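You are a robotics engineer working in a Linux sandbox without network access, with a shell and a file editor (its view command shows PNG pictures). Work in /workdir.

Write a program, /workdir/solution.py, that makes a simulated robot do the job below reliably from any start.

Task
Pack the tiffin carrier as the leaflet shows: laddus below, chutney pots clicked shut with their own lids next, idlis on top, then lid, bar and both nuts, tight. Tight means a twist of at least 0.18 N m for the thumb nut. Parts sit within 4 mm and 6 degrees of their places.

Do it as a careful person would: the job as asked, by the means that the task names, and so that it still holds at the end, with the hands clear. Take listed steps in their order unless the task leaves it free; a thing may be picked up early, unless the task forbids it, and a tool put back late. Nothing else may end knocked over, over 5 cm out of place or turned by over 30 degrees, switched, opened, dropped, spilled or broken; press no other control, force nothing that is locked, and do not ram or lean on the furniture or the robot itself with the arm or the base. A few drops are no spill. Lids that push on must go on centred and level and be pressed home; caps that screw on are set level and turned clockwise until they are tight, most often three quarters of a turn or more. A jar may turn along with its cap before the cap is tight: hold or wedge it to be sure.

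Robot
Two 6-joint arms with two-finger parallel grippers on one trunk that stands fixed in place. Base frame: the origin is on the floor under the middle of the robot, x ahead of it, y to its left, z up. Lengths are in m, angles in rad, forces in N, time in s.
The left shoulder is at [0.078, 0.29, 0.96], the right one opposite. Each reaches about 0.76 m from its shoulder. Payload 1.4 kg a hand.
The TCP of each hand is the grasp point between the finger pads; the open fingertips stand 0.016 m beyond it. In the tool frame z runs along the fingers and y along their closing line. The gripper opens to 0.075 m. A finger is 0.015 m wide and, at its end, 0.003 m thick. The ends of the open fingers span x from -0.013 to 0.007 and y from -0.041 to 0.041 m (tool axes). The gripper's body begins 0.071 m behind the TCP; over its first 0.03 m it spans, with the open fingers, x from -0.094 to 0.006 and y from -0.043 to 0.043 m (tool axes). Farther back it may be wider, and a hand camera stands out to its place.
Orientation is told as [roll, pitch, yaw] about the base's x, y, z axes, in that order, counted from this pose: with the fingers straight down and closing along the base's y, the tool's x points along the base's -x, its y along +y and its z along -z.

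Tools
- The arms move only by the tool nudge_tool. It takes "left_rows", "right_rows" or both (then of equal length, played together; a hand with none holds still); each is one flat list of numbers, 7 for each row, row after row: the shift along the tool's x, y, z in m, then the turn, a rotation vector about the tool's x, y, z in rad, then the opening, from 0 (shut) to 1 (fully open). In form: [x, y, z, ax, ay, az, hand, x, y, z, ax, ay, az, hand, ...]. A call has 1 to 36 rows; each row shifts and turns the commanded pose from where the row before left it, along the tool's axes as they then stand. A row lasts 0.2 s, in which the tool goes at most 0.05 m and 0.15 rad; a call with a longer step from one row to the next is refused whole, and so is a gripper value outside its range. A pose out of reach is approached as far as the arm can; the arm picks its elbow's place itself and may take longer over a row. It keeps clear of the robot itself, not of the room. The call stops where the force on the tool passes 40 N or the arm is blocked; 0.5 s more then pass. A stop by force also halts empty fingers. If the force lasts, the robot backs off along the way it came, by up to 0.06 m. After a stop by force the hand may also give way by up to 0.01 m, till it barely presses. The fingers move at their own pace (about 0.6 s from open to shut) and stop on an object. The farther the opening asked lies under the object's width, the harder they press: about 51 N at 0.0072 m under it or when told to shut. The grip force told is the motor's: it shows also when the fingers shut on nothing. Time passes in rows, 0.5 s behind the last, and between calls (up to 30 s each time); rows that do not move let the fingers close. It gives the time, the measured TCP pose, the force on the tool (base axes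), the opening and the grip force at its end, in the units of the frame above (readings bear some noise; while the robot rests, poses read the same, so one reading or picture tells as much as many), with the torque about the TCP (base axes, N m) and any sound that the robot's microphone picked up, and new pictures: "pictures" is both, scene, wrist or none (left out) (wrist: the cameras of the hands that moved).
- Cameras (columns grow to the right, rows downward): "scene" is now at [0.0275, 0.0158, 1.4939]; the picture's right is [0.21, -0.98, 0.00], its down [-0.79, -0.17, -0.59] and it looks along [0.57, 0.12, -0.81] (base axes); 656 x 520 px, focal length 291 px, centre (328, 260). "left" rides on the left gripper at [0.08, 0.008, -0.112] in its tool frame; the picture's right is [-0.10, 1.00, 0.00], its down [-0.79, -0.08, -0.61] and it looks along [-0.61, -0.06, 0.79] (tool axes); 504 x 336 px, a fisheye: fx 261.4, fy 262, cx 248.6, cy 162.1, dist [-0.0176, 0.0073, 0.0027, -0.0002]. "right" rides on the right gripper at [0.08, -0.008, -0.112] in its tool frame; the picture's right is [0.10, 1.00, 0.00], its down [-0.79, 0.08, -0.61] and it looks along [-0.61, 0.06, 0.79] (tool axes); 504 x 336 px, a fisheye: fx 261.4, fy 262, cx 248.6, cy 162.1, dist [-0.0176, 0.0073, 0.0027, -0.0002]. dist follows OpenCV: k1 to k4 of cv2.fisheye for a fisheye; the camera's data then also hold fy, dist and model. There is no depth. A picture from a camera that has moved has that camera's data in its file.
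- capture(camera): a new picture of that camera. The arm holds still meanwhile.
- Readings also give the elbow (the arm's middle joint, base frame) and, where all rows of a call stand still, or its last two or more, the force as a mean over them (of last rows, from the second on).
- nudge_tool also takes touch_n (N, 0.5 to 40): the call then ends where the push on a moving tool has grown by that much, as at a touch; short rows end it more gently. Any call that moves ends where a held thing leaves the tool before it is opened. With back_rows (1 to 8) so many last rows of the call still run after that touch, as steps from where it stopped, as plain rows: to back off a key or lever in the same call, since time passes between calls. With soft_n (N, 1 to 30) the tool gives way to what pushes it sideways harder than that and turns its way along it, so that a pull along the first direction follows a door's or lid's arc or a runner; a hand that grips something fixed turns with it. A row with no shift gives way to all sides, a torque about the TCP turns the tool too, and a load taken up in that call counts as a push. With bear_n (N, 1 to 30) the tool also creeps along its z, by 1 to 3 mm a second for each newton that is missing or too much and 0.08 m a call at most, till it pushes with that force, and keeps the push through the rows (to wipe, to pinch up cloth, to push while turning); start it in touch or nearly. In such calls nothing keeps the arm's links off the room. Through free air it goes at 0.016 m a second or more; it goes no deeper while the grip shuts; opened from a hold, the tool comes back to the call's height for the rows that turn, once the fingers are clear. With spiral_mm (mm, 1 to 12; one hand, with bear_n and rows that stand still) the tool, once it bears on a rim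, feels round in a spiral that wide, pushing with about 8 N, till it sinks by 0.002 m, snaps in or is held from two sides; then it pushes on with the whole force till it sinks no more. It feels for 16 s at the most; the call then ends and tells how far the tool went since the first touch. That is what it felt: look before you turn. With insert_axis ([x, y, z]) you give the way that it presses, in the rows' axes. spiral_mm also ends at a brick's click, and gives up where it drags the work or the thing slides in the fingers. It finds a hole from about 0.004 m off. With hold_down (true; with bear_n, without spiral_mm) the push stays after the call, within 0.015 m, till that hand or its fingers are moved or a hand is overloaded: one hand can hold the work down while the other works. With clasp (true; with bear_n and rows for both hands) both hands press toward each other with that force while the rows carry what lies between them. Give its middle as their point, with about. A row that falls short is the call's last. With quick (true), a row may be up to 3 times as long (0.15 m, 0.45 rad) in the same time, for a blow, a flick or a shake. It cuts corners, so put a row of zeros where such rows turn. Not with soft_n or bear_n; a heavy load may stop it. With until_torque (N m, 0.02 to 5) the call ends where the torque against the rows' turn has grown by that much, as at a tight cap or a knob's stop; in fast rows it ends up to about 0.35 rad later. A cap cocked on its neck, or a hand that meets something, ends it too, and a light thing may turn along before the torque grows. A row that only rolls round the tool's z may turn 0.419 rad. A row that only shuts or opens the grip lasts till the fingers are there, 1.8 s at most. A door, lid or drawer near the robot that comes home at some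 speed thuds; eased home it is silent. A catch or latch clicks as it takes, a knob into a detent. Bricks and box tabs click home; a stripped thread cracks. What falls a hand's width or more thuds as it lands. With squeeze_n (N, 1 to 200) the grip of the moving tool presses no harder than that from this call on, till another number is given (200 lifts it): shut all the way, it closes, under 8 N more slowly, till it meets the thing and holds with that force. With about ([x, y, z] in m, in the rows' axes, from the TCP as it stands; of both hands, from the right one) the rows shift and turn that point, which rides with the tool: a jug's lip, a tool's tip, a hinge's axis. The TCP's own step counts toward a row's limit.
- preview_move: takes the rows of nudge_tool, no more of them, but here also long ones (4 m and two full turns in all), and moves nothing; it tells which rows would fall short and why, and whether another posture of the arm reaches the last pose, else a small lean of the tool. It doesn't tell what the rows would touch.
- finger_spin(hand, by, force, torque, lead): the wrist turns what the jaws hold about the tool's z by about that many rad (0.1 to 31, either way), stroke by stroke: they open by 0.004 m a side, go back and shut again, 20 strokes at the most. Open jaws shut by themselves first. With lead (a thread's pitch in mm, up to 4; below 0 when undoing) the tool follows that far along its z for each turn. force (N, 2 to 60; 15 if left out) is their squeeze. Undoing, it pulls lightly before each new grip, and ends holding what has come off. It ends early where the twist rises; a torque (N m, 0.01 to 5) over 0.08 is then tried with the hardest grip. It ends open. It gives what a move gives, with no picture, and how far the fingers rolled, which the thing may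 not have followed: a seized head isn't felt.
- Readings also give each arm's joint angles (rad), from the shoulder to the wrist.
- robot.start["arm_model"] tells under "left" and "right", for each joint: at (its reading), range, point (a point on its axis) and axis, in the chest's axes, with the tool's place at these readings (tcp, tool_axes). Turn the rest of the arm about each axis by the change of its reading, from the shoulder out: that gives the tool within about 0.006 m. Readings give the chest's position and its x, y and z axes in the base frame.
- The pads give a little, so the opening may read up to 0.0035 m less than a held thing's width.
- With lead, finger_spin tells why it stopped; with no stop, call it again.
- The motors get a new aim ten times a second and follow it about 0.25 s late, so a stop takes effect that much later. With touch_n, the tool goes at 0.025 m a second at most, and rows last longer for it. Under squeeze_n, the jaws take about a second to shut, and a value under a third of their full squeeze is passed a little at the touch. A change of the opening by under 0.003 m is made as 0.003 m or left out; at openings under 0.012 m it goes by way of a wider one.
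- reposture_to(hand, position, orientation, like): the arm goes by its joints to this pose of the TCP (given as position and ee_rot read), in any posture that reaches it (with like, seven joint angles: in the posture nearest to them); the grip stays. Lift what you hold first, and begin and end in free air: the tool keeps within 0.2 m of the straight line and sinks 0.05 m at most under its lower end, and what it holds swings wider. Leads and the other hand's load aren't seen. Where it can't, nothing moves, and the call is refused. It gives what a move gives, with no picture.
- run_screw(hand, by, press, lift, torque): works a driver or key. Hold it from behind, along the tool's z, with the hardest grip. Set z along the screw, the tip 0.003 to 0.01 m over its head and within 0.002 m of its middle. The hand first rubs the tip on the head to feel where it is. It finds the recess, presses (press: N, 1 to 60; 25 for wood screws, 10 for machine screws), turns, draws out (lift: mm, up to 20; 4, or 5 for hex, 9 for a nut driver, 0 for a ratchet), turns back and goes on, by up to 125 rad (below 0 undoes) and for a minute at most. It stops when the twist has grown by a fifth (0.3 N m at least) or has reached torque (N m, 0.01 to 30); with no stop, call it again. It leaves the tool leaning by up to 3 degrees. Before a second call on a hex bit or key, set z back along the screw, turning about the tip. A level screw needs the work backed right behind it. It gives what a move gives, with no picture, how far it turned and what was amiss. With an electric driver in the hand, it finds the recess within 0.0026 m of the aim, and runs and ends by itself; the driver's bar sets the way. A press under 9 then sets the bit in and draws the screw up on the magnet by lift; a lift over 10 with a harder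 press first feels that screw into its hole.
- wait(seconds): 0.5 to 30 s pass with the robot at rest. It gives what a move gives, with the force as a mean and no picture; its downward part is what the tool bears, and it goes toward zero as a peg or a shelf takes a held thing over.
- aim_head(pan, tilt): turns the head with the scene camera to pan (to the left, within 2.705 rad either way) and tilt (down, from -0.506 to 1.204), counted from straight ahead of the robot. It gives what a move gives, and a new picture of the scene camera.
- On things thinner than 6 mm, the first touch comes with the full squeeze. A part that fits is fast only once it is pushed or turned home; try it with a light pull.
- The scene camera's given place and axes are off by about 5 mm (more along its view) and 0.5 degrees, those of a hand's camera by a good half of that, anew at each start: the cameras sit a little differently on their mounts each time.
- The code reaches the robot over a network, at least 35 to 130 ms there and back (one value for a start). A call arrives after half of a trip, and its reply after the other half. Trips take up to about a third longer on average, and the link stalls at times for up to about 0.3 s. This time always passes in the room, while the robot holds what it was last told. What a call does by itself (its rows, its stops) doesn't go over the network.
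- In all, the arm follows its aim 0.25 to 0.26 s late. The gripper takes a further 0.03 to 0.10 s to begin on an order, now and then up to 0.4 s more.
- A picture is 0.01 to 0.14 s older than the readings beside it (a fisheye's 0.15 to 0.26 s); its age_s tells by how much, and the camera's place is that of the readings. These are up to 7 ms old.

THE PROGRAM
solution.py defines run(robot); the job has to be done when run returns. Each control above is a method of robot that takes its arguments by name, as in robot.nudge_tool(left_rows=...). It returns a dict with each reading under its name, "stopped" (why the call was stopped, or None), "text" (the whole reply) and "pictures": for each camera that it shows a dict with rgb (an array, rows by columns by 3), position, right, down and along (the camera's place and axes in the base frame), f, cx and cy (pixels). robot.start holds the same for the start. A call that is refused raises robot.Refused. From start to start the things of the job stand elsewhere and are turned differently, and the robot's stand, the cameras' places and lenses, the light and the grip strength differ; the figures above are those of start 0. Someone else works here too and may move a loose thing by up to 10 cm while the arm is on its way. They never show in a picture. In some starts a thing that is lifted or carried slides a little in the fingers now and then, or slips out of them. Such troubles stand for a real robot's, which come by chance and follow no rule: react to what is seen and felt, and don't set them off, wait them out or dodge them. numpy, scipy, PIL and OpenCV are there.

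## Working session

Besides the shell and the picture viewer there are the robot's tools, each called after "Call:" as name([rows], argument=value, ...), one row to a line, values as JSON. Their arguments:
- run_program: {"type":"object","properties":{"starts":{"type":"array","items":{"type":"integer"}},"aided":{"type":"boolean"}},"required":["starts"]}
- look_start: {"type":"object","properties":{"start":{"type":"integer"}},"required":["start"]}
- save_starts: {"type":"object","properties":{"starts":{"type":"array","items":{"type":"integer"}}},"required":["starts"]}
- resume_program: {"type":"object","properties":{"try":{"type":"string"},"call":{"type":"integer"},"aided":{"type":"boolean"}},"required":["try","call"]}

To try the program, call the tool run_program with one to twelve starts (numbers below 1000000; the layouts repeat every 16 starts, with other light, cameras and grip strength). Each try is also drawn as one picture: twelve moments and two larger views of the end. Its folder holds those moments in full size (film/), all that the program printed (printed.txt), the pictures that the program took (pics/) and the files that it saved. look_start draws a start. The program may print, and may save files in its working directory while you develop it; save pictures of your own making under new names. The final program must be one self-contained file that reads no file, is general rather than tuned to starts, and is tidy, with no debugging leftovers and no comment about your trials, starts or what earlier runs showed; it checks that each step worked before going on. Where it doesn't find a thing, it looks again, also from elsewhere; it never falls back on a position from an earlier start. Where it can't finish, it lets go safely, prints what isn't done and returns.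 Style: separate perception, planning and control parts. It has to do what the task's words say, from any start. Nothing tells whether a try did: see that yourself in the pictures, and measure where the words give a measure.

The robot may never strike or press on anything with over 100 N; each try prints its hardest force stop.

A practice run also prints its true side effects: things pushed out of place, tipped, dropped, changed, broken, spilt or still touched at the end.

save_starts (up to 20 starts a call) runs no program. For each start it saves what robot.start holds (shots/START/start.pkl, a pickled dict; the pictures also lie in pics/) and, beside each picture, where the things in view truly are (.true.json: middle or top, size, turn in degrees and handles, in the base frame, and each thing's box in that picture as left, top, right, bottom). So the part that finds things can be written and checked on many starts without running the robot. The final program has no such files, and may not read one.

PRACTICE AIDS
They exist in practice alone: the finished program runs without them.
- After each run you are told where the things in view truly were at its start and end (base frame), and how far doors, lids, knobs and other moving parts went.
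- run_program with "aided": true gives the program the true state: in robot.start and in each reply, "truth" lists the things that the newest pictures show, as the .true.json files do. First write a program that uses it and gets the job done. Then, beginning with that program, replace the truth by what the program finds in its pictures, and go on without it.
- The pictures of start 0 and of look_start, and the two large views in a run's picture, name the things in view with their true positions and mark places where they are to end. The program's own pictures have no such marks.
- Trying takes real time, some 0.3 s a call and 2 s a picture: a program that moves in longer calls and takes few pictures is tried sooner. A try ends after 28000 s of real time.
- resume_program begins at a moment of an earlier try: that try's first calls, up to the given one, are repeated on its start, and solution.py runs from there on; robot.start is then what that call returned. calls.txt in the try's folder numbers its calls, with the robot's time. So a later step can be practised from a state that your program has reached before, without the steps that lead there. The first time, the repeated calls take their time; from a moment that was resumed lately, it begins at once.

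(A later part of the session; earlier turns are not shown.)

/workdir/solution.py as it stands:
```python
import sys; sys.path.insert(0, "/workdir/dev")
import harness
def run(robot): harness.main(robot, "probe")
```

Call:
run_program(starts=[21,23,41,42,44,46,47,10,12,14,32,15], aided=true)

```text
start 21: the program ran to its end; ended at 2222 s after 1131 calls; force stops 0; side effects: ti nut is still touched; ti nut is still touched; picture: runs/032_start21/film.png
truly, at the start (base frame, m): tiffin frame middle [0.497, 0.016, 0.831], turned 149.0 degrees; divided tin middle [0.414, 0.25, 0.768], turned -54.0 degrees; pot tin middle [0.576, 0.382, 0.768], turned -44.0 degrees; divided tin middle [0.565, 0.239, 0.768], turned -52.0 degrees; tiffin lid middle [0.424, 0.393, 0.753], turned -46.0 degrees; laddu middle [0.375, -0.194, 0.763], turned -80.0 degrees; idli middle [0.447, -0.182, 0.755], turned -80.0 degrees; laddu middle [0.388, -0.265, 0.763], turned -80.0 degrees; idli middle [0.463, -0.24, 0.755], turned 15.0 degrees; laddu middle [0.4, -0.336, 0.763], turned -80.0 degrees; idli middle [0.457, -0.317, 0.755], turned 105.0 degrees; laddu middle [0.412, -0.407, 0.763], turned -80.0 degrees; idli middle [0.484, -0.395, 0.755], turned -80.0 degrees; chutney pot middle [0.519, -0.17, 0.757], turned -80.0 degrees; chutney pot middle [0.556, -0.382, 0.757], turned -80.0 degrees; carrying bar middle [0.601, -0.214, 0.772], turned -80.0 degrees
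truly, at the end (base frame, m): tiffin frame middle [0.372, -0.046, 0.831], turned 118.0 degrees; divided tin middle [0.373, -0.046, 0.773], turned -62.0 degrees; pot tin middle [0.373, -0.046, 0.818], turned -62.0 degrees; divided tin middle [0.373, -0.046, 0.863], turned -62.0 degrees; tiffin lid middle [0.373, -0.046, 0.894], turned -62.0 degrees; carrying bar middle [0.373, -0.046, 0.919], turned -62.0 degrees; thumb nut middle [0.34, 0.015, 0.916], turned -128.0 degrees; thumb nut middle [0.405, -0.107, 0.916], turned -103.0 degrees; purple parts tray middle [0.502, -0.282, 0.748], turned -80.0 degrees; purple parts tray middle [0.495, 0.316, 0.748], turned -94.0 degrees
frame [368. -53.] 128.0| tin(-1,-1,z9,y0) tin(-1,-1,z54,y0) tin(-1,-1,z99,y0) lid(-1,-1,z144,y0) laddu(21,22,z14,t1) idli(22,21,z105) laddu(26,-20,z11,t14) idli(22,-25,z105) laddu(-23,-23,z13,t5) idli(-25,-24,z105) idli(-25,22,z105) pot(26,-0,z60) pot(-28,0,z60) bar(0,-1,z151,y0) lid(26,-0,z81)
^^^^^^^^^^
  File "/workdir/dev/allcode.py", line 2004, in wind
    self.send([q + self.friction.lead(q, np.clip((q - way[0]) / 0.004, -1, 1))] * 2)
    ~~~~~~~~~^^^^^^^^^^^^^^^^^^^^^^^^^^^^^^^^^^^^^^^^^^^^^^^^^^^^^^^^^^^^^^^^^^^^^^^
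  File "/workdir/dev/allcode.py", line 1907, in send
    raise Stopped(f"the {self.name} hand was stopped: {stopped}")
allcode.Stopped: the left hand was stopped: stopped in row 2 (left hand): the held thing left the tool; the commanded pose is now the measured one

calls 1131 clock 2222.3 real 3286 cpu 156

start 23: the program ran to its end; ended at 2422 s after 1303 calls; force stops 0; side effects: none; picture: runs/032_start23/film.png
truly, at the start (base frame, m): tiffin frame middle [0.482, 0.057, 0.831], turned -87.0 degrees; divided tin middle [0.434, 0.372, 0.768], turned -58.0 degrees; pot tin middle [0.604, 0.494, 0.768], turned -48.0 degrees; divided tin middle [0.585, 0.352, 0.768], turned -56.0 degrees; tiffin lid middle [0.454, 0.515, 0.753], turned -50.0 degrees; laddu middle [0.39, -0.106, 0.763], turned -93.0 degrees; idli middle [0.463, -0.109, 0.755], turned -93.0 degrees; laddu middle [0.387, -0.178, 0.763], turned -93.0 degrees; idli middle [0.459, -0.181, 0.755], turned -93.0 degrees; laddu middle [0.383, -0.25, 0.763], turned -93.0 degrees; idli middle [0.457, -0.271, 0.755], turned 85.0 degrees; laddu middle [0.38, -0.322, 0.763], turned -93.0 degrees; idli middle [0.453, -0.325, 0.755], turned -93.0 degrees; chutney pot middle [0.536, -0.113, 0.757], turned -93.0 degrees; chutney pot middle [0.526, -0.328, 0.757], turned -93.0 degrees; carrying bar middle [0.606, -0.174, 0.772], turned -93.0 degrees
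truly, at the end (base frame, m): tiffin frame middle [0.364, 0.035, 0.831], turned -56.0 degrees; divided tin middle [0.364, 0.035, 0.773], turned -56.0 degrees; pot tin middle [0.364, 0.035, 0.818], turned -56.0 degrees; divided tin middle [0.365, 0.036, 0.863], turned -56.0 degrees; tiffin lid middle [0.364, 0.036, 0.893], turned -56.0 degrees; carrying bar middle [0.364, 0.034, 0.919], turned -56.0 degrees; thumb nut middle [0.325, 0.092, 0.916], turned -85.0 degrees; thumb nut middle [0.402, -0.022, 0.916], turned 157.0 degrees; purple parts tray middle [0.495, -0.219, 0.748], turned -93.0 degrees
frame [365.  30.] -46.0| tin(0,0,z9,y0) tin(0,0,z54,y0) tin(1,1,z99,y0) lid(0,0,z144,y-1) laddu(-22,-21,z12,t9) idli(-22,-23,z105) laddu(-24,26,z12,t8) idli(24,21,z105) laddu(24,24,z12,t7) idli(-24,23,z105) laddu(21,-29,z6,t30) idli(24,-23,z105) pot(-26,0,z60) pot(29,-0,z60) bar(1,0,z151,y-1)
calls 1303 clock 2422.3 real 3936 cpu 152

start 41: the program ran to its end; ended at 793 s after 354 calls; force stops 0; side effects: none; picture: runs/032_start41/film.png
truly, at the start (base frame, m): tiffin frame middle [0.498, 0.151, 0.831], turned 89.0 degrees; divided tin middle [0.368, 0.382, 0.768], turned -52.0 degrees; pot tin middle [0.526, 0.519, 0.768], turned -42.0 degrees; divided tin middle [0.52, 0.375, 0.768], turned -50.0 degrees; tiffin lid middle [0.374, 0.526, 0.753], turned -44.0 degrees; laddu middle [0.324, -0.063, 0.763], turned -89.0 degrees; idli middle [0.397, -0.061, 0.755], turned -89.0 degrees; laddu middle [0.325, -0.135, 0.763], turned -89.0 degrees; idli middle [0.398, -0.133, 0.755], turned -89.0 degrees; laddu middle [0.327, -0.207, 0.763], turned -89.0 degrees; idli middle [0.4, -0.205, 0.755], turned -89.0 degrees; laddu middle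 [0.329, -0.279, 0.763], turned -89.0 degrees; idli middle [0.402, -0.277, 0.755], turned -89.0 degrees; chutney pot middle [0.47, -0.06, 0.757], turned -89.0 degrees; chutney pot middle [0.475, -0.276, 0.757], turned -89.0 degrees; carrying bar middle [0.544, -0.116, 0.772], turned -89.0 degrees
truly, at the end (base frame, m): tiffin frame middle [0.323, 0.069, 0.831], turned -36.0 degrees; divided tin middle [0.323, 0.069, 0.773], turned -36.0 degrees; pot tin middle [0.324, 0.069, 0.818], turned -35.0 degrees; divided tin middle [0.52, 0.375, 0.768], turned -50.0 degrees; tiffin lid middle [0.374, 0.526, 0.753], turned -44.0 degrees; idli middle [0.397, -0.061, 0.755], turned -89.0 degrees; idli middle [0.398, -0.133, 0.755], turned -89.0 degrees; chutney pot middle [0.303, 0.085, 0.813], turned 146.0 degrees; chutney pot middle [0.488, -0.267, 0.757], turned -149.0 degrees; carrying bar middle [0.544, -0.116, 0.772], turned -89.0 degrees; chutney pot lid middle [0.473, -0.204, 0.749], turned -89.0 degrees; thumb nut middle [0.539, -0.281, 0.753], turned -89.0 degrees; purple parts tray middle [0.436, -0.168, 0.748], turned -89.0 degrees; purple parts tray middle [0.447, 0.451, 0.748], turned -92.0 degrees; tiffin leaflet middle [0.786, 0.145, 0.873], turned -85.0 degrees
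[282] the right hand was stopped: stopped in row 10 (right hand): the held thing left the tool; the commanded pose is now the measured one
[284] the red pot slipped out of the right hand
[299] the red pot is not to be seen
[319] the red pot is not to be seen
[331] the red pot is not to be seen
[345] the right hand did not get hold of the red pot
[354] the right hand did not get hold of the red pot
GAVE UP at the red pot
frame [323.  69.] -36.0| tin(0,0,z9,y0) tin(1,1,z54,y1) laddu(-20,-23,z14,t2) laddu(22,22,z14,t4) laddu(-25,21,z13,t5) laddu(24,-22,z15,t1) pot(-26,1,z60)
Traceback (most recent call last):
  File "/workdir/dev/harness.py", line 89, in main
    getattr(trial, name)(job, tag)
    ~~~~~~~~~~~~~~~~~~~~^^^^^^^^^^
  File "/workdir/dev/trial.py", line 99, in probe
    helper = job.hands[other_hand(name)]; job.busy = helper; job.steady(helper, nuts[helper.name], nuts[name]); job.busy = job.hands[name]; job.busy.come_out()
                                                                                ~~~~^^^^^^^^^^^^^
KeyError: 'right'

calls 354 clock 792.7 real 869 cpu 76

start 42: the program ran to its end; ended at 2476 s after 1337 calls; force stops 0; side effects: none; picture: runs/032_start42/film.png
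truly, at the start (base frame, m): tiffin frame middle [0.431, 0.107, 0.831], turned -62.0 degrees; divided tin middle [0.387, 0.318, 0.768], turned -49.0 degrees; pot tin middle [0.536, 0.466, 0.768], turned -39.0 degrees; divided tin middle [0.539, 0.322, 0.768], turned -47.0 degrees; tiffin lid middle [0.384, 0.462, 0.753], turned -41.0 degrees; laddu middle [0.335, -0.106, 0.763], turned -86.0 degrees; idli middle [0.408, -0.1, 0.755], turned -86.0 degrees; laddu middle [0.34, -0.178, 0.763], turned -86.0 degrees; idli middle [0.407, -0.189, 0.755], turned -20.0 degrees; laddu middle [0.345, -0.249, 0.763], turned -86.0 degrees; idli middle [0.418, -0.244, 0.755], turned -86.0 degrees; laddu middle [0.351, -0.321, 0.763], turned -86.0 degrees; idli middle [0.423, -0.316, 0.755], turned -86.0 degrees; chutney pot middle [0.48, -0.095, 0.757], turned -86.0 degrees; chutney pot middle [0.496, -0.31, 0.757], turned -86.0 degrees; carrying bar middle [0.557, -0.148, 0.772], turned -86.0 degrees
truly, at the end (base frame, m): tiffin frame middle [0.319, 0.036, 0.831], turned -47.0 degrees; divided tin middle [0.318, 0.037, 0.773], turned -47.0 degrees; pot tin middle [0.319, 0.036, 0.818], turned -46.0 degrees; divided tin middle [0.319, 0.036, 0.863], turned -47.0 degrees; tiffin lid middle [0.319, 0.036, 0.893], turned -47.0 degrees; carrying bar middle [0.318, 0.036, 0.919], turned -48.0 degrees; thumb nut middle [0.271, 0.086, 0.916], turned -94.0 degrees; thumb nut middle [0.366, -0.015, 0.916], turned 132.0 degrees; purple parts tray middle [0.452, -0.205, 0.748], turned -86.0 degrees; purple parts tray middle [0.461, 0.392, 0.748], turned -89.0 degrees
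[256] the green pot has been moved
frame [318.  33.] -42.0| tin(-1,0,z9,y0) tin(-1,1,z54,y1) tin(0,1,z99,y0) lid(-1,1,z144,y0) laddu(-23,-22,z13,t5) idli(22,-23,z105) laddu(-24,24,z13,t5) idli(23,24,z105) laddu(23,24,z14,t4) idli(-23,22,z105) laddu(22,-22,z13,t6) idli(-24,-23,z105) pot(-28,1,z60) pot(26,1,z60) bar(-1,-1,z151,y0)
calls 1337 clock 2476.1 real 3989 cpu 148

start 44: the program ran to its end; ended at 2613 s after 1565 calls; force stops 0; side effects: none; picture: runs/032_start44/film.png
truly, at the start (base frame, m): tiffin frame middle [0.52, 0.136, 0.831], turned 16.0 degrees; divided tin middle [0.421, 0.415, 0.768], turned -61.0 degrees; pot tin middle [0.598, 0.528, 0.768], turned -51.0 degrees; divided tin middle [0.57, 0.386, 0.768], turned -59.0 degrees; tiffin lid middle [0.449, 0.557, 0.753], turned -53.0 degrees; laddu middle [0.376, -0.079, 0.763], turned -87.0 degrees; idli middle [0.448, -0.076, 0.755], turned -87.0 degrees; laddu middle [0.379, -0.151, 0.763], turned -87.0 degrees; idli middle [0.452, -0.148, 0.755], turned -87.0 degrees; laddu middle [0.383, -0.223, 0.763], turned -87.0 degrees; idli middle [0.456, -0.219, 0.755], turned -87.0 degrees; laddu middle [0.386, -0.295, 0.763], turned -87.0 degrees; idli middle [0.459, -0.291, 0.755], turned -87.0 degrees; chutney pot middle [0.521, -0.072, 0.757], turned -87.0 degrees; chutney pot middle [0.532, -0.288, 0.757], turned -87.0 degrees; carrying bar middle [0.597, -0.126, 0.772], turned -87.0 degrees
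truly, at the end (base frame, m): tiffin frame middle [0.361, 0.06, 0.831], turned -62.0 degrees; divided tin middle [0.361, 0.06, 0.773], turned -63.0 degrees; pot tin middle [0.361, 0.06, 0.818], turned -62.0 degrees; divided tin middle [0.36, 0.059, 0.863], turned -63.0 degrees; tiffin lid middle [0.36, 0.059, 0.893], turned -62.0 degrees; carrying bar middle [0.36, 0.06, 0.919], turned -63.0 degrees; thumb nut middle [0.393, -0.001, 0.916], turned -142.0 degrees; thumb nut middle [0.329, 0.121, 0.916], turned 155.0 degrees; purple parts tray middle [0.491, -0.182, 0.748], turned -87.0 degrees; purple parts tray middle [0.509, 0.472, 0.748], turned -101.0 degrees
[462] the idli does not get to its place
frame [364.  57.] -41.0| tin(0,0,z9,y-1) tin(0,0,z54,y1) tin(1,-1,z99,y0) lid(1,-1,z144,y0) laddu(-24,-22,z11,t10) idli(-23,-24,z105) laddu(-27,23,z11,t10) idli(25,20,z105) laddu(19,21,z12,t10) idli(-23,22,z105) laddu(20,-21,z12,t11) idli(23,-22,z105) pot(-27,-1,z60) pot(27,-0,z60) bar(0,0,z151,y-1)
calls 1565 clock 2612.5 real 4505 cpu 137

start 46: the program ran to its end; ended at 2045 s after 1028 calls; force stops 0; side effects: ti nut is still touched; picture: runs/032_start46/film.png
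truly, at the start (base frame, m): tiffin frame middle [0.528, 0.015, 0.831], turned 11.0 degrees; divided tin middle [0.351, 0.227, 0.768], turned -54.0 degrees; pot tin middle [0.512, 0.361, 0.768], turned -44.0 degrees; divided tin middle [0.503, 0.217, 0.768], turned -52.0 degrees; tiffin lid middle [0.361, 0.371, 0.753], turned -46.0 degrees; laddu middle [0.348, -0.142, 0.763], turned -96.0 degrees; idli middle [0.42, -0.149, 0.755], turned -96.0 degrees; laddu middle [0.34, -0.213, 0.763], turned -96.0 degrees; idli middle [0.401, -0.225, 0.755], turned -179.0 degrees; laddu middle [0.333, -0.285, 0.763], turned -96.0 degrees; idli middle [0.391, -0.287, 0.755], turned -95.0 degrees; laddu middle [0.325, -0.356, 0.763], turned -96.0 degrees; idli middle [0.398, -0.364, 0.755], turned -96.0 degrees; chutney pot middle [0.493, -0.157, 0.757], turned -96.0 degrees; chutney pot middle [0.471, -0.371, 0.757], turned -96.0 degrees; carrying bar middle [0.56, -0.222, 0.772], turned -96.0 degrees
truly, at the end (base frame, m): tiffin frame middle [0.316, 0.002, 0.831], turned -46.0 degrees; divided tin middle [0.317, 0.001, 0.863], turned -46.0 degrees; pot tin middle [0.316, 0.001, 0.818], turned -46.0 degrees; divided tin middle [0.316, 0.001, 0.773], turned -46.0 degrees; tiffin lid middle [0.317, 0.001, 0.893], turned -47.0 degrees; carrying bar middle [0.316, 0.001, 0.919], turned -46.0 degrees; thumb nut middle [0.364, -0.048, 0.916], turned -57.0 degrees; thumb nut middle [0.269, 0.052, 0.916], turned 174.0 degrees; purple parts tray middle [0.446, -0.26, 0.748], turned -96.0 degrees; purple parts tray middle [0.432, 0.294, 0.748], turned -94.0 degrees; tiffin leaflet middle [0.786, 0.05, 0.873], turned -91.0 degrees
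frame [316.  -3.] -42.0| tin(0,-0,z99,y0) tin(0,-0,z54,y0) tin(-0,-1,z9,y1) lid(1,-1,z144,y0) laddu(-25,-23,z12,t7) idli(24,-23,z105) laddu(-26,23,z12,t9) idli(24,21,z105) laddu(20,22,z12,t8) idli(-21,22,z105) laddu(20,-22,z12,t10) idli(-22,-24,z105) pot(-28,-1,z60) pot(27,0,z60) bar(-0,-1,z151,y0)
 File "/workdir/dev/trial.py", line 101, in probe
    probe_one(job, name, 1, .8, 3, 48)
    ~~~~~~~~~^^^^^^^^^^^^^^^^^^^^^^^^^
  File "/workdir/dev/trial.py", line 89, in probe_one
    t0 = nut_truth(job); job.pinch_nut(hand, nut, FULL_SQUEEZE); t1 = nut_truth(job); y0 = hand_coordinates(hand.at)[5]; out = []
                         ~~~~~~~~~~~~~^^^^^^^^^^^^^^^^^^^^^^^^^
  File "/workdir/dev/allcode.py", line 2700, in pinch_nut
    raise Missing(nut)
allcode.Missing: the nut is not to be seen

calls 1028 clock 2044.8 real 2995 cpu 142

start 47: the program ran to its end; ended at 2424 s after 1319 calls; force stops 0; side effects: ti nut is still touched; ti nut is still touched; picture: runs/032_start47/film.png
truly, at the start (base frame, m): tiffin frame middle [0.444, 0.153, 0.831], turned -6.0 degrees; divided tin middle [0.347, 0.382, 0.768], turned -51.0 degrees; pot tin middle [0.501, 0.523, 0.768], turned -41.0 degrees; divided tin middle [0.499, 0.379, 0.768], turned -49.0 degrees; tiffin lid middle [0.349, 0.526, 0.753], turned -43.0 degrees; laddu middle [0.346, -0.035, 0.763], turned -97.0 degrees; idli middle [0.419, -0.045, 0.755], turned -97.0 degrees; laddu middle [0.337, -0.107, 0.763], turned -97.0 degrees; idli middle [0.41, -0.116, 0.755], turned -97.0 degrees; laddu middle [0.328, -0.178, 0.763], turned -97.0 degrees; idli middle [0.401, -0.188, 0.755], turned -97.0 degrees; laddu middle [0.319, -0.25, 0.763], turned -97.0 degrees; idli middle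 [0.391, -0.259, 0.755], turned -97.0 degrees; chutney pot middle [0.491, -0.054, 0.757], turned -97.0 degrees; chutney pot middle [0.464, -0.268, 0.757], turned -97.0 degrees; carrying bar middle [0.556, -0.121, 0.772], turned -97.0 degrees
truly, at the end (base frame, m): tiffin frame middle [0.322, 0.118, 0.831], turned -35.0 degrees; divided tin middle [0.323, 0.118, 0.863], turned -35.0 degrees; pot tin middle [0.322, 0.118, 0.818], turned -35.0 degrees; divided tin middle [0.322, 0.118, 0.773], turned -35.0 degrees; tiffin lid middle [0.323, 0.118, 0.893], turned -35.0 degrees; carrying bar middle [0.322, 0.119, 0.919], turned -36.0 degrees; thumb nut middle [0.379, 0.078, 0.916], turned -159.0 degrees; thumb nut middle [0.266, 0.158, 0.916], turned -155.0 degrees; purple parts tray middle [0.442, -0.157, 0.748], turned -97.0 degrees; purple parts tray middle [0.424, 0.452, 0.748], turned -91.0 degrees; tiffin leaflet middle [0.8, 0.146, 0.873], turned -82.0 degrees
frame [322. 112.] -27.0| tin(1,-0,z99,y0) tin(1,0,z54,y0) tin(0,0,z9,y0) lid(1,0,z144,y0) laddu(26,22,z14,t3) idli(-22,25,z105) laddu(-23,21,z12,t7) idli(24,23,z105) laddu(23,-23,z14,t3) idli(25,-22,z105) laddu(-22,-23,z13,t4) idli(-22,-23,z105) pot(-27,-0,z60) pot(28,-0,z60) bar(0,0,z151,y-1)
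^^^^^^^^^^
  File "/workdir/dev/allcode.py", line 2004, in wind
    self.send([q + self.friction.lead(q, np.clip((q - way[0]) / 0.004, -1, 1))] * 2)
    ~~~~~~~~~^^^^^^^^^^^^^^^^^^^^^^^^^^^^^^^^^^^^^^^^^^^^^^^^^^^^^^^^^^^^^^^^^^^^^^^
  File "/workdir/dev/allcode.py", line 1907, in send
    raise Stopped(f"the {self.name} hand was stopped: {stopped}")
allcode.Stopped: the left hand was stopped: stopped in row 2 (left hand): the held thing left the tool; the commanded pose is now the measured one

calls 1319 clock 2424.0 real 3544 cpu 142

start 10: the program ran to its end; ended at 2561 s after 1485 calls; force stops 0; side effects: ti nut is still touched; ti nut is still touched; picture: runs/032_start10/film.png
truly, at the start (base frame, m): tiffin frame middle [0.431, 0.106, 0.831], turned -62.0 degrees; divided tin middle [0.387, 0.318, 0.768], turned -49.0 degrees; pot tin middle [0.536, 0.466, 0.768], turned -39.0 degrees; divided tin middle [0.539, 0.322, 0.768], turned -47.0 degrees; tiffin lid middle [0.384, 0.462, 0.753], turned -41.0 degrees; laddu middle [0.335, -0.106, 0.763], turned -86.0 degrees; idli middle [0.408, -0.101, 0.755], turned -86.0 degrees; laddu middle [0.34, -0.178, 0.763], turned -86.0 degrees; idli middle [0.407, -0.189, 0.755], turned -20.0 degrees; laddu middle [0.345, -0.25, 0.763], turned -86.0 degrees; idli middle [0.418, -0.244, 0.755], turned -86.0 degrees; laddu middle [0.351, -0.321, 0.763], turned -86.0 degrees; idli middle [0.423, -0.316, 0.755], turned -86.0 degrees; chutney pot middle [0.48, -0.095, 0.757], turned -86.0 degrees; chutney pot middle [0.496, -0.311, 0.757], turned -86.0 degrees; carrying bar middle [0.557, -0.148, 0.772], turned -86.0 degrees
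truly, at the end (base frame, m): tiffin frame middle [0.308, 0.03, 0.831], turned -58.0 degrees; divided tin middle [0.309, 0.029, 0.773], turned -59.0 degrees; pot tin middle [0.309, 0.03, 0.818], turned -58.0 degrees; divided tin middle [0.308, 0.03, 0.863], turned -58.0 degrees; tiffin lid middle [0.308, 0.03, 0.894], turned -59.0 degrees; carrying bar middle [0.307, 0.03, 0.919], turned -59.0 degrees; thumb nut middle [0.271, 0.089, 0.916], turned -96.0 degrees; thumb nut middle [0.343, -0.029, 0.916], turned 109.0 degrees; purple parts tray middle [0.452, -0.206, 0.748], turned -86.0 degrees; purple parts tray middle [0.462, 0.392, 0.748], turned -89.0 degrees
[427] the idli is not to be seen
frame [315.  32.] -39.0| tin(0,0,z9,y0) tin(0,1,z54,y0) tin(-1,1,z99,y0) lid(-1,1,z144,y0) laddu(-22,-23,z14,t2) idli(-22,-23,z105) laddu(-26,20,z10,t14) idli(-25,22,z105) laddu(24,22,z12,t7) idli(24,25,z105) laddu(24,-22,z13,t4) idli(22,-21,z105) pot(-27,1,z60) pot(28,1,z60) bar(0,0,z151,y0)
^^^^^^^^
  File "/workdir/dev/allcode.py", line 2004, in wind
    self.send([q + self.friction.lead(q, np.clip((q - way[0]) / 0.004, -1, 1))] * 2)
    ~~~~~~~~~^^^^^^^^^^^^^^^^^^^^^^^^^^^^^^^^^^^^^^^^^^^^^^^^^^^^^^^^^^^^^^^^^^^^^^^
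  File "/workdir/dev/allcode.py", line 1907, in send
    raise Stopped(f"the {self.name} hand was stopped: {stopped}")
allcode.Stopped: the right hand was stopped: stopped in row 1 (right hand): the held thing left the tool; the commanded pose is now the measured one

calls 1485 clock 2560.8 real 4282 cpu 163

start 12: the program ran to its end; ended at 2501 s after 1402 calls; force stops 0; side effects: none; picture: runs/032_start12/film.png
truly, at the start (base frame, m): tiffin frame middle [0.52, 0.136, 0.831], turned 16.0 degrees; divided tin middle [0.421, 0.416, 0.768], turned -61.0 degrees; pot tin middle [0.598, 0.528, 0.768], turned -51.0 degrees; divided tin middle [0.57, 0.387, 0.768], turned -59.0 degrees; tiffin lid middle [0.448, 0.557, 0.753], turned -53.0 degrees; laddu middle [0.376, -0.079, 0.763], turned -87.0 degrees; idli middle [0.448, -0.075, 0.755], turned -87.0 degrees; laddu middle [0.379, -0.151, 0.763], turned -87.0 degrees; idli middle [0.452, -0.147, 0.755], turned -87.0 degrees; laddu middle [0.383, -0.223, 0.763], turned -87.0 degrees; idli middle [0.456, -0.219, 0.755], turned -87.0 degrees; laddu middle [0.387, -0.295, 0.763], turned -87.0 degrees; idli middle [0.459, -0.291, 0.755], turned -87.0 degrees; chutney pot middle [0.521, -0.072, 0.757], turned -87.0 degrees; chutney pot middle [0.532, -0.287, 0.757], turned -87.0 degrees; carrying bar middle [0.597, -0.126, 0.772], turned -87.0 degrees
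truly, at the end (base frame, m): tiffin frame middle [0.354, 0.055, 0.831], turned -54.0 degrees; divided tin middle [0.353, 0.055, 0.773], turned -54.0 degrees; pot tin middle [0.354, 0.055, 0.818], turned -53.0 degrees; divided tin middle [0.353, 0.055, 0.863], turned -54.0 degrees; tiffin lid middle [0.353, 0.055, 0.893], turned -54.0 degrees; carrying bar middle [0.353, 0.055, 0.919], turned -54.0 degrees; thumb nut middle [0.395, 0.0, 0.916], turned -152.0 degrees; thumb nut middle [0.313, 0.111, 0.916], turned 171.0 degrees; purple parts tray middle [0.491, -0.181, 0.748], turned -87.0 degrees; purple parts tray middle [0.509, 0.472, 0.748], turned -101.0 degrees
frame [360.  57.] -43.0| tin(1,-1,z9,y-1) tin(-0,0,z54,y1) tin(-0,0,z99,y0) lid(-1,-1,z144,y0) laddu(-27,-22,z10,t14) idli(-23,-23,z105) laddu(-29,22,z9,t19) idli(25,20,z105) laddu(19,22,z10,t16) idli(-23,21,z105) laddu(18,-24,z10,t15) idli(23,-20,z105) pot(-28,-1,z60) pot(27,0,z60) bar(-1,-1,z151,y0)
calls 1402 clock 2500.8 real 4145 cpu 141

start 14: the program ran to its end; ended at 2428 s after 1345 calls; force stops 0; side effects: none; picture: runs/032_start14/film.png
truly, at the start (base frame, m): tiffin frame middle [0.528, 0.015, 0.831], turned 11.0 degrees; divided tin middle [0.351, 0.227, 0.768], turned -54.0 degrees; pot tin middle [0.512, 0.361, 0.768], turned -44.0 degrees; divided tin middle [0.503, 0.217, 0.768], turned -52.0 degrees; tiffin lid middle [0.361, 0.371, 0.753], turned -46.0 degrees; laddu middle [0.348, -0.142, 0.763], turned -96.0 degrees; idli middle [0.42, -0.149, 0.755], turned -96.0 degrees; laddu middle [0.34, -0.213, 0.763], turned -96.0 degrees; idli middle [0.401, -0.225, 0.755], turned -179.0 degrees; laddu middle [0.333, -0.285, 0.763], turned -96.0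 degrees; idli middle [0.391, -0.287, 0.755], turned -95.0 degrees; laddu middle [0.325, -0.356, 0.763], turned -96.0 degrees; idli middle [0.398, -0.364, 0.755], turned -96.0 degrees; chutney pot middle [0.493, -0.157, 0.757], turned -96.0 degrees; chutney pot middle [0.471, -0.371, 0.757], turned -96.0 degrees; carrying bar middle [0.56, -0.222, 0.772], turned -96.0 degrees
truly, at the end (base frame, m): tiffin frame middle [0.314, -0.004, 0.831], turned -58.0 degrees; divided tin middle [0.315, -0.005, 0.863], turned -58.0 degrees; pot tin middle [0.314, -0.005, 0.818], turned -58.0 degrees; divided tin middle [0.314, -0.005, 0.773], turned -57.0 degrees; tiffin lid middle [0.315, -0.005, 0.893], turned -58.0 degrees; carrying bar middle [0.314, -0.004, 0.919], turned -58.0 degrees; thumb nut middle [0.351, -0.063, 0.916], turned -154.0 degrees; thumb nut middle [0.278, 0.054, 0.916], turned 162.0 degrees; purple parts tray middle [0.446, -0.26, 0.748], turned -96.0 degrees; purple parts tray middle [0.432, 0.294, 0.748], turned -94.0 degrees
frame [318.  -3.] -43.0| tin(1,-0,z99,y0) tin(0,0,z54,y0) tin(1,-1,z9,y0) lid(1,1,z144,y0) laddu(-24,-24,z13,t4) idli(-22,-23,z105) laddu(-26,21,z13,t7) idli(25,21,z105) laddu(21,23,z13,t6) idli(-23,21,z105) laddu(21,-23,z13,t5) idli(25,-24,z105) pot(-27,-0,z60) pot(28,-0,z60) bar(0,0,z151,y-1)
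calls 1345 clock 2427.7 real 4006 cpu 148

start 32: the program ran to its end; ended at 2345 s after 1213 calls; force stops 0; side effects: ti nut is still touched; picture: runs/032_start32/film.png
truly, at the start (base frame, m): tiffin frame middle [0.545, 0.167, 0.831], turned -90.0 degrees; divided tin middle [0.475, 0.415, 0.768], turned -49.0 degrees; pot tin middle [0.625, 0.561, 0.768], turned -39.0 degrees; divided tin middle [0.627, 0.417, 0.768], turned -47.0 degrees; tiffin lid middle [0.473, 0.559, 0.753], turned -41.0 degrees; laddu middle [0.437, -0.033, 0.763], turned -95.0 degrees; idli middle [0.51, -0.04, 0.755], turned -95.0 degrees; laddu middle [0.431, -0.105, 0.763], turned -95.0 degrees; idli middle [0.503, -0.111, 0.755], turned -95.0 degrees; laddu middle [0.424, -0.176, 0.763], turned -95.0 degrees; idli middle [0.497, -0.183, 0.755], turned -95.0 degrees; laddu middle [0.418, -0.248, 0.763], turned -95.0 degrees; idli middle [0.49, -0.255, 0.755], turned -95.0 degrees; chutney pot middle [0.583, -0.046, 0.757], turned -95.0 degrees; chutney pot middle [0.563, -0.261, 0.757], turned -95.0 degrees; carrying bar middle [0.65, -0.11, 0.772], turned -95.0 degrees
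truly, at the end (base frame, m): tiffin frame middle [0.407, 0.101, 0.831], turned -51.0 degrees; divided tin middle [0.407, 0.101, 0.773], turned -51.0 degrees; pot tin middle [0.406, 0.1, 0.818], turned -50.0 degrees; divided tin middle [0.406, 0.1, 0.863], turned -51.0 degrees; tiffin lid middle [0.406, 0.1, 0.894], turned -50.0 degrees; carrying bar middle [0.406, 0.101, 0.919], turned -51.0 degrees; thumb nut middle [0.363, 0.154, 0.916], turned -137.0 degrees; thumb nut middle [0.45, 0.047, 0.916], turned -133.0 degrees; purple parts tray middle [0.537, -0.15, 0.748], turned -95.0 degrees; purple parts tray middle [0.55, 0.488, 0.748], turned -89.0 degrees
[254] the green pot has been moved
frame [406.  99.] -48.0| tin(0,0,z9,y-1) tin(-1,-1,z54,y0) tin(-1,-1,z99,y-1) lid(0,0,z144,y0) laddu(18,28,z7,t22) idli(-24,21,z105) laddu(-33,19,z7,t32) idli(21,22,z105) laddu(17,-20,z7,t21) idli(-24,-22,z105) laddu(-32,-18,z5,t33) idli(22,-21,z105) pot(-28,-0,z60) pot(26,-1,z60) bar(-1,1,z151,y-1)
^^^^^^^^^
  File "/workdir/dev/allcode.py", line 2004, in wind
    self.send([q + self.friction.lead(q, np.clip((q - way[0]) / 0.004, -1, 1))] * 2)
    ~~~~~~~~~^^^^^^^^^^^^^^^^^^^^^^^^^^^^^^^^^^^^^^^^^^^^^^^^^^^^^^^^^^^^^^^^^^^^^^^
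  File "/workdir/dev/allcode.py", line 1907, in send
    raise Stopped(f"the {self.name} hand was stopped: {stopped}")
allcode.Stopped: the left hand was stopped: stopped in row 2 (right hand): the held thing left the tool; the commanded pose is now the measured one

calls 1213 clock 2345.1 real 3429 cpu 144

start 15: the program ran to its end; ended at 2626 s after 1445 calls; force stops 0; side effects: none; picture: runs/032_start15/film.png
truly, at the start (base frame, m): tiffin frame middle [0.444, 0.153, 0.831], turned -6.0 degrees; divided tin middle [0.347, 0.382, 0.768], turned -51.0 degrees; pot tin middle [0.501, 0.523, 0.768], turned -41.0 degrees; divided tin middle [0.499, 0.379, 0.768], turned -49.0 degrees; tiffin lid middle [0.349, 0.526, 0.753], turned -43.0 degrees; laddu middle [0.346, -0.035, 0.763], turned -97.0 degrees; idli middle [0.419, -0.045, 0.755], turned -97.0 degrees; laddu middle [0.337, -0.107, 0.763], turned -97.0 degrees; idli middle [0.41, -0.116, 0.755], turned -97.0 degrees; laddu middle [0.328, -0.178, 0.763], turned -97.0 degrees; idli middle [0.401, -0.188, 0.755], turned -97.0 degrees; laddu middle [0.319, -0.25, 0.763], turned -97.0 degrees; idli middle [0.391, -0.259, 0.755], turned -97.0 degrees; chutney pot middle [0.491, -0.054, 0.757], turned -97.0 degrees; chutney pot middle [0.464, -0.268, 0.757], turned -97.0 degrees; carrying bar middle [0.556, -0.121, 0.772], turned -97.0 degrees
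truly, at the end (base frame, m): tiffin frame middle [0.322, 0.109, 0.831], turned -35.0 degrees; divided tin middle [0.322, 0.109, 0.863], turned -36.0 degrees; pot tin middle [0.323, 0.109, 0.818], turned -35.0 degrees; divided tin middle [0.323, 0.11, 0.773], turned -36.0 degrees; tiffin lid middle [0.323, 0.109, 0.893], turned -35.0 degrees; carrying bar middle [0.322, 0.11, 0.919], turned -36.0 degrees; thumb nut middle [0.378, 0.069, 0.916], turned -147.0 degrees; thumb nut middle [0.266, 0.149, 0.916], turned -101.0 degrees; purple parts tray middle [0.442, -0.157, 0.748], turned -97.0 degrees; purple parts tray middle [0.424, 0.452, 0.748], turned -91.0 degrees
frame [325. 108.] -31.0| tin(1,-1,z99,y0) tin(1,-0,z54,y1) tin(1,1,z9,y0) lid(1,-1,z144,y0) laddu(-21,23,z13,t7) idli(-21,-23,z105) laddu(-21,-22,z13,t5) idli(22,23,z105) laddu(26,21,z12,t6) idli(-23,22,z105) laddu(24,-23,z14,t3) idli(25,-25,z105) pot(-26,-1,z60) pot(28,0,z60) bar(0,0,z151,y-1)
calls 1445 clock 2625.9 real 4030 cpu 163
```

```bash
cd /workdir && cp dev/sol_v1.py solution.py && awk -F'[][]' '$2>=272' runs/032_start41/log.txt | grep -v pulse | cut -c1-210 | head -150
```

```text
[272]   move r 27 [ 475. -284.  810.] err [ 1.8 -0.2  2.2] 0.4deg dq [ 1. -2. -6.  3.  4.  0.] bend 1.30 F [4.5, 0.1, 1.0] w 47.7
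[274] look r cam 0.5mm 0.06deg tra:86 idl:75 idl:97 idl:93 redC:100 greC:97 red:100 bar:82 nut:65 nut:96 pot:52
[275]   move r 7 [ 472. -284.  775.] err [-0.7  0.   1. ] 0.3deg dq [-2. -3.  1.  4. -4.  0.] bend 1.34 F [-1.3, 0.2, -0.5] w 54.8
[278] look r cam 0.2mm 0.05deg tra:82 idl:93 idl:83 redC:100 greC:100 red:89 bar:62 nut:70 pot:89
[280]   move r 7 [ 471. -283.  808.] err [-2.1  0.2 -2.3] 0.3deg dq [ 1.  2.  7. -3.  0. -0.] bend 1.30 F [0.6, -0.4, -0.6] w 41.5
[281] look r cam 0.5mm 0.06deg tra:90 idl:87 idl:93 idl:93 redC:97 red:100(0.1,0.2) bar:89 nut:87 nut:89 pot:62
[282]    >> nudge_tool stopped in row 10 (right hand): the held thing left the tool; the commanded pose is now the measured one ['stopped in row 10 (right hand): the held thing left the tool; the commanded pose
[282] the right hand was stopped: stopped in row 10 (right hand): the held thing left the tool; the commanded pose is now the measured one
[284] the red pot slipped out of the right hand
[284]   LOCATE red pot
[286]   move r 36 [319.  19. 921.] err [-0.2 -0.4 -0.2] 0.3deg dq [-0. -1.  2. -1. -1. -5.] bend 1.41 F [0.4, -0.5, 0.0] w 0.0
[287] look r cam 0.5mm 0.12deg tra:97 tra:100 fra:94 idl:93 idl:100 idl:88 idl:93 redC:93 greC:96 gre:93 bar:90 nut:72 nut:89 div:83 pot:93
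[288]   move r 19 [298.   3. 960.] err [-0.2 -0.4  1.5] 0.1deg dq [-0. -4. -0.  2. -0.  1.] bend 1.32 F [0.0, 0.4, -0.2] w 0.0
[289] look r cam 0.6mm 0.11deg tra:100 fra:93 idl:100 redC:86 gre:95 bar:94 pot:86 div:81
[290]   move r 24 [ 257.  -29. 1000.] err [0.3 0.5 1. ] 0.3deg dq [ 1.  2. -5.  4.  0.  5.] bend 1.84 F [2.4, 1.9, 1.7] w 0.0
[291] look r cam 0.6mm 0.17deg tra:100 fra:86 idl:93 idl:97 idl:93 idl:90 redC:89 greC:89 gre:100 bar:83 pot:89
[293]   move r 39 [314. -88. 980.] err [0.5 0.1 1.1] 0.6deg dq [-5. -5.  4. -7. -8. -2.] bend 1.90 F [1.9, 0.4, 1.7] w 0.0
[294] look r cam 0.5mm 0.15deg tra:100 fra:97 gre:83(0.7,0.1) pot:68(0.9,0.3)
[295]   move r 19 [315.  49. 945.] err [ 0.5 -0.2 -0.3] 0.2deg dq [-0. -3.  6. -5.  1. -4.] bend 0.61 F [-1.9, -4.9, -3.4] w 0.0
[296] look r cam 0.9mm 0.07deg tra:100 tra:90 fra:90 red:68(6.6,1.3) gre:70 bar:95 pot:94
[297]   move r 18 [345.  41. 882.] err [-0.1  0.7 -0.1] 0.1deg dq [ 1.  1. -1. -1.  0.  0.] bend 0.94 F [3.7, 4.8, 0.8] w 0.0
[299] look r cam 0.3mm 0.12deg tra:96 fra:89 red!33 gre:85 div:77 pot:85 lid:85
[299] the red pot is not to be seen
[299]   LOCATE red pot
[300]   move r 32 [289.  35. 907.] err [-1.2  0.3 -0.9] 0.2deg dq [ 2.  2.  1.  1. -1.  4.] bend 1.48 F [0.9, 0.8, -0.6] w 49.6
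[301] look r cam 1.1mm 0.07deg tra:100 tra:100 fra:70(0.9,0.9) idl:93 idl:100 idl:97 idl:97 redC:96 greC:98 red!0(1.4,0.9) gre:97 bar:88 nut:59 nut:78 div:67 pot:87
[302]   move r 19 [304.  -9. 956.] err [-0.3 -0.   0.9] 0.2deg dq [ 2. -0. -3.  4.  3. -0.] bend 1.36 F [1.7, 1.6, 0.1] w 49.6
[303] look r cam 0.4mm 0.10deg tra:100 fra:86 gre:98 bar:98 pot:83 div:81
[304]   move r 20 [290.  -0. 903.] err [ 0.3  0.1 -0.5] 0.1deg dq [-1.  1.  2. -4. -1.  1.] bend 1.97 F [0.1, 1.5, -0.7] w 49.6
[305] look r cam 1.0mm 0.06deg fra:94 red!33 gre:91 div:77 pot:77
[307]   move r 38 [283. -12. 936.] err [-0.   0.3  0.7] 0.3deg dq [-1.  0. -2.  1. -4. -5.] bend 1.98 F [0.2, 0.8, -0.5] w 49.6
[308] look r cam 0.4mm 0.09deg tra:94 fra:78 idl:93 idl:97 idl:90 idl:93 redC:76 greC:82 red!22 gre:100 bar:89 nut!0 div:93 pot:94
[309]   move r 24 [300.  48. 951.] err [ 1.   1.9 -0.2] 0.4deg dq [  0.   7. -11.   0.   1.   4.] bend 0.67 F [1.4, 2.4, 0.0] w 49.6
[310] look r cam 0.4mm 0.16deg tra:100 tra:100 fra:97(1.0,1.1) idl:100 redC:85 red:53(3.0,1.2) gre:64(0.9,1.2) bar:91 div:71 pot:91(0.9,1.2)
[311]   move r 23 [342.  40. 881.] err [-0.8 -1.   0.9] 0.1deg dq [-0. -6.  7. -1. -1. -2.] bend 0.96 F [-3.3, -3.8, -1.1] w 49.6
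[313] look r cam 0.7mm 0.07deg tra:100 fra:86(0.7,1.7) gre:85 div:81 pot:83
[314]   move r 10 [344.  42. 826.] err [0.3 0.6 1.8] 0.3deg dq [ 0. -5.  1. -1.  0.  0.] bend 1.09 F [-0.6, -0.8, -0.3] w 49.6
[319] look r cam 0.1mm 0.05deg fra:85(2.4,0.0) red!30(2.5,0.0) gre:78(2.6,0.2) div:75 pot:67(2.5,0.1) lid:70
[319] the red pot is not to be seen
[320]   move r 11 [344.  40. 881.] err [-0.5 -0.7 -0.4] 0.4deg dq [ 0.  3. -3.  7.  0. -4.] bend 0.94 F [4.5, 4.0, 0.8] w 49.6
[320]   LOCATE red pot
[321]   move r 12 [293.  13. 914.] err [0.2 0.6 1.3] 0.1deg dq [ 1.  2. -8.  7.  2.  2.] bend 1.58 F [1.6, 4.6, 0.6] w 49.6
[322] look r cam 0.6mm 0.14deg tra:100 fra:87(1.8,2.0) red:94(3.5,2.2) gre:98(1.0,2.0) div:82 pot:82(1.8,2.0)
[323]   move r 13 [345.  36. 876.] err [ 0.2 -1.2 -0.5] 0.1deg dq [-2. -4.  9. -6. -0. -1.] bend 0.96 F [-3.0, -3.4, -2.7] w 49.6
[325] look r cam 0.6mm 0.06deg tra:95 fra:92(4.7,2.0) red:50(5.3,2.0) div:81 pot:91(4.6,2.0)
[328]   move r 10 [347.  38. 822.] err [-2.9 -0.8  0.7] 0.6deg dq [ 1. -3.  2.  9. -7.  1.] bend 1.04 F [1.8, 3.2, 1.7] w 49.5
[331] look r cam 0.6mm 0.11deg fra:85(2.9,0.2) red!32(2.2,0.3) gre:75(2.6,0.2) div:69 pot:63(2.8,0.2) lid!29
[331] the red pot is not to be seen
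[332]   move r 10 [347.  39. 875.] err [-0.   0.6 -1.4] 0.3deg dq [ 0.  0.  5. -7. -2. -3.] bend 0.92 F [1.1, 2.2, -0.3] w 49.6
[332]   LOCATE red pot
[334]   move r 34 [315.  38. 921.] err [ 0.6  1.7 -1.3] 0.1deg dq [ 2.  8. -6. -1.  0.  3.] bend 1.17 F [3.8, 3.3, 1.2] w 49.6
[335] look r cam 0.2mm 0.11deg tra:91 tra:100 fra:94(1.8,1.1) idl:93 idl:97 idl:93 idl:93 redC:96 greC:98 red:50(3.4,1.1) gre:81(1.3,1.1) bar:59 nut:70 nut:83 div:81 pot:92(1.7,1.1) lid:56
[337]   move r 39 [348.  43. 872.] err [-0.5 -0.2 -2. ] 0.3deg dq [ 0.  1.  6. -4. -2. -4.] bend 0.90 F [-1.0, -1.5, -1.1] w 49.6
[339] look r cam 1.0mm 0.09deg tra:95 fra:89(2.4,0.5) red:64(3.2,0.7) gre:59(2.2,0.5) div:84 pot:82(2.5,0.5) lid:60
[341]   move r 10 [348.  44. 822.] err [-3.2 -0.2  3.1] 0.7deg dq [  1.  -7.  -1.  13. -10.   4.] bend 1.02 F [-2.3, -1.9, 0.8] w 49.6
[344] look r cam 0.7mm 0.13deg fra:82(1.8,2.2) red:58(2.7,2.4) gre:59(1.7,2.2) div:73 pot:66(1.8,2.2) lid!32
[345] the right hand did not get hold of the red pot
[346]   move r 11 [349.  45. 880.] err [0.5 1.1 2.5] 0.4deg dq [ 0. -4. -3.  0. -1. -0.] bend 0.88 F [1.5, 2.4, 0.1] w 0.0
[347]   move r 9 [352.  43. 872.] err [ 0.2  1.2 -1.7] 0.2deg dq [ 0.  3.  2. -7. -2.  2.] bend 0.96 F [0.9, -0.1, -1.5] w 0.0
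[349] look r cam 0.6mm 0.10deg tra:100 tra:100 fra:91(0.9,1.9) red:60(1.6,1.9) gre:72(1.2,1.9) pot:92(1.0,1.9)
[350]   move r 10 [354.  46. 822.] err [1.1 2.1 3.3] 0.5deg dq [ 0. -3. -9.  3. -1.  5.] bend 1.06 F [0.8, 2.4, 2.1] w 49.6
[353] look r cam 0.4mm 0.03deg tra:100 tra:100 fra:78(1.0,0.5) red:75(2.1,0.6) gre:63(1.2,0.6) pot:70(1.1,0.6) lid:53
[354] the right hand did not get hold of the red pot
    helper = job.hands[other_hand(name)]; job.busy = helper; job.steady(helper, nuts[helper.name], nuts[name]); job.busy = job.hands[name]; job.busy.come_out()
```

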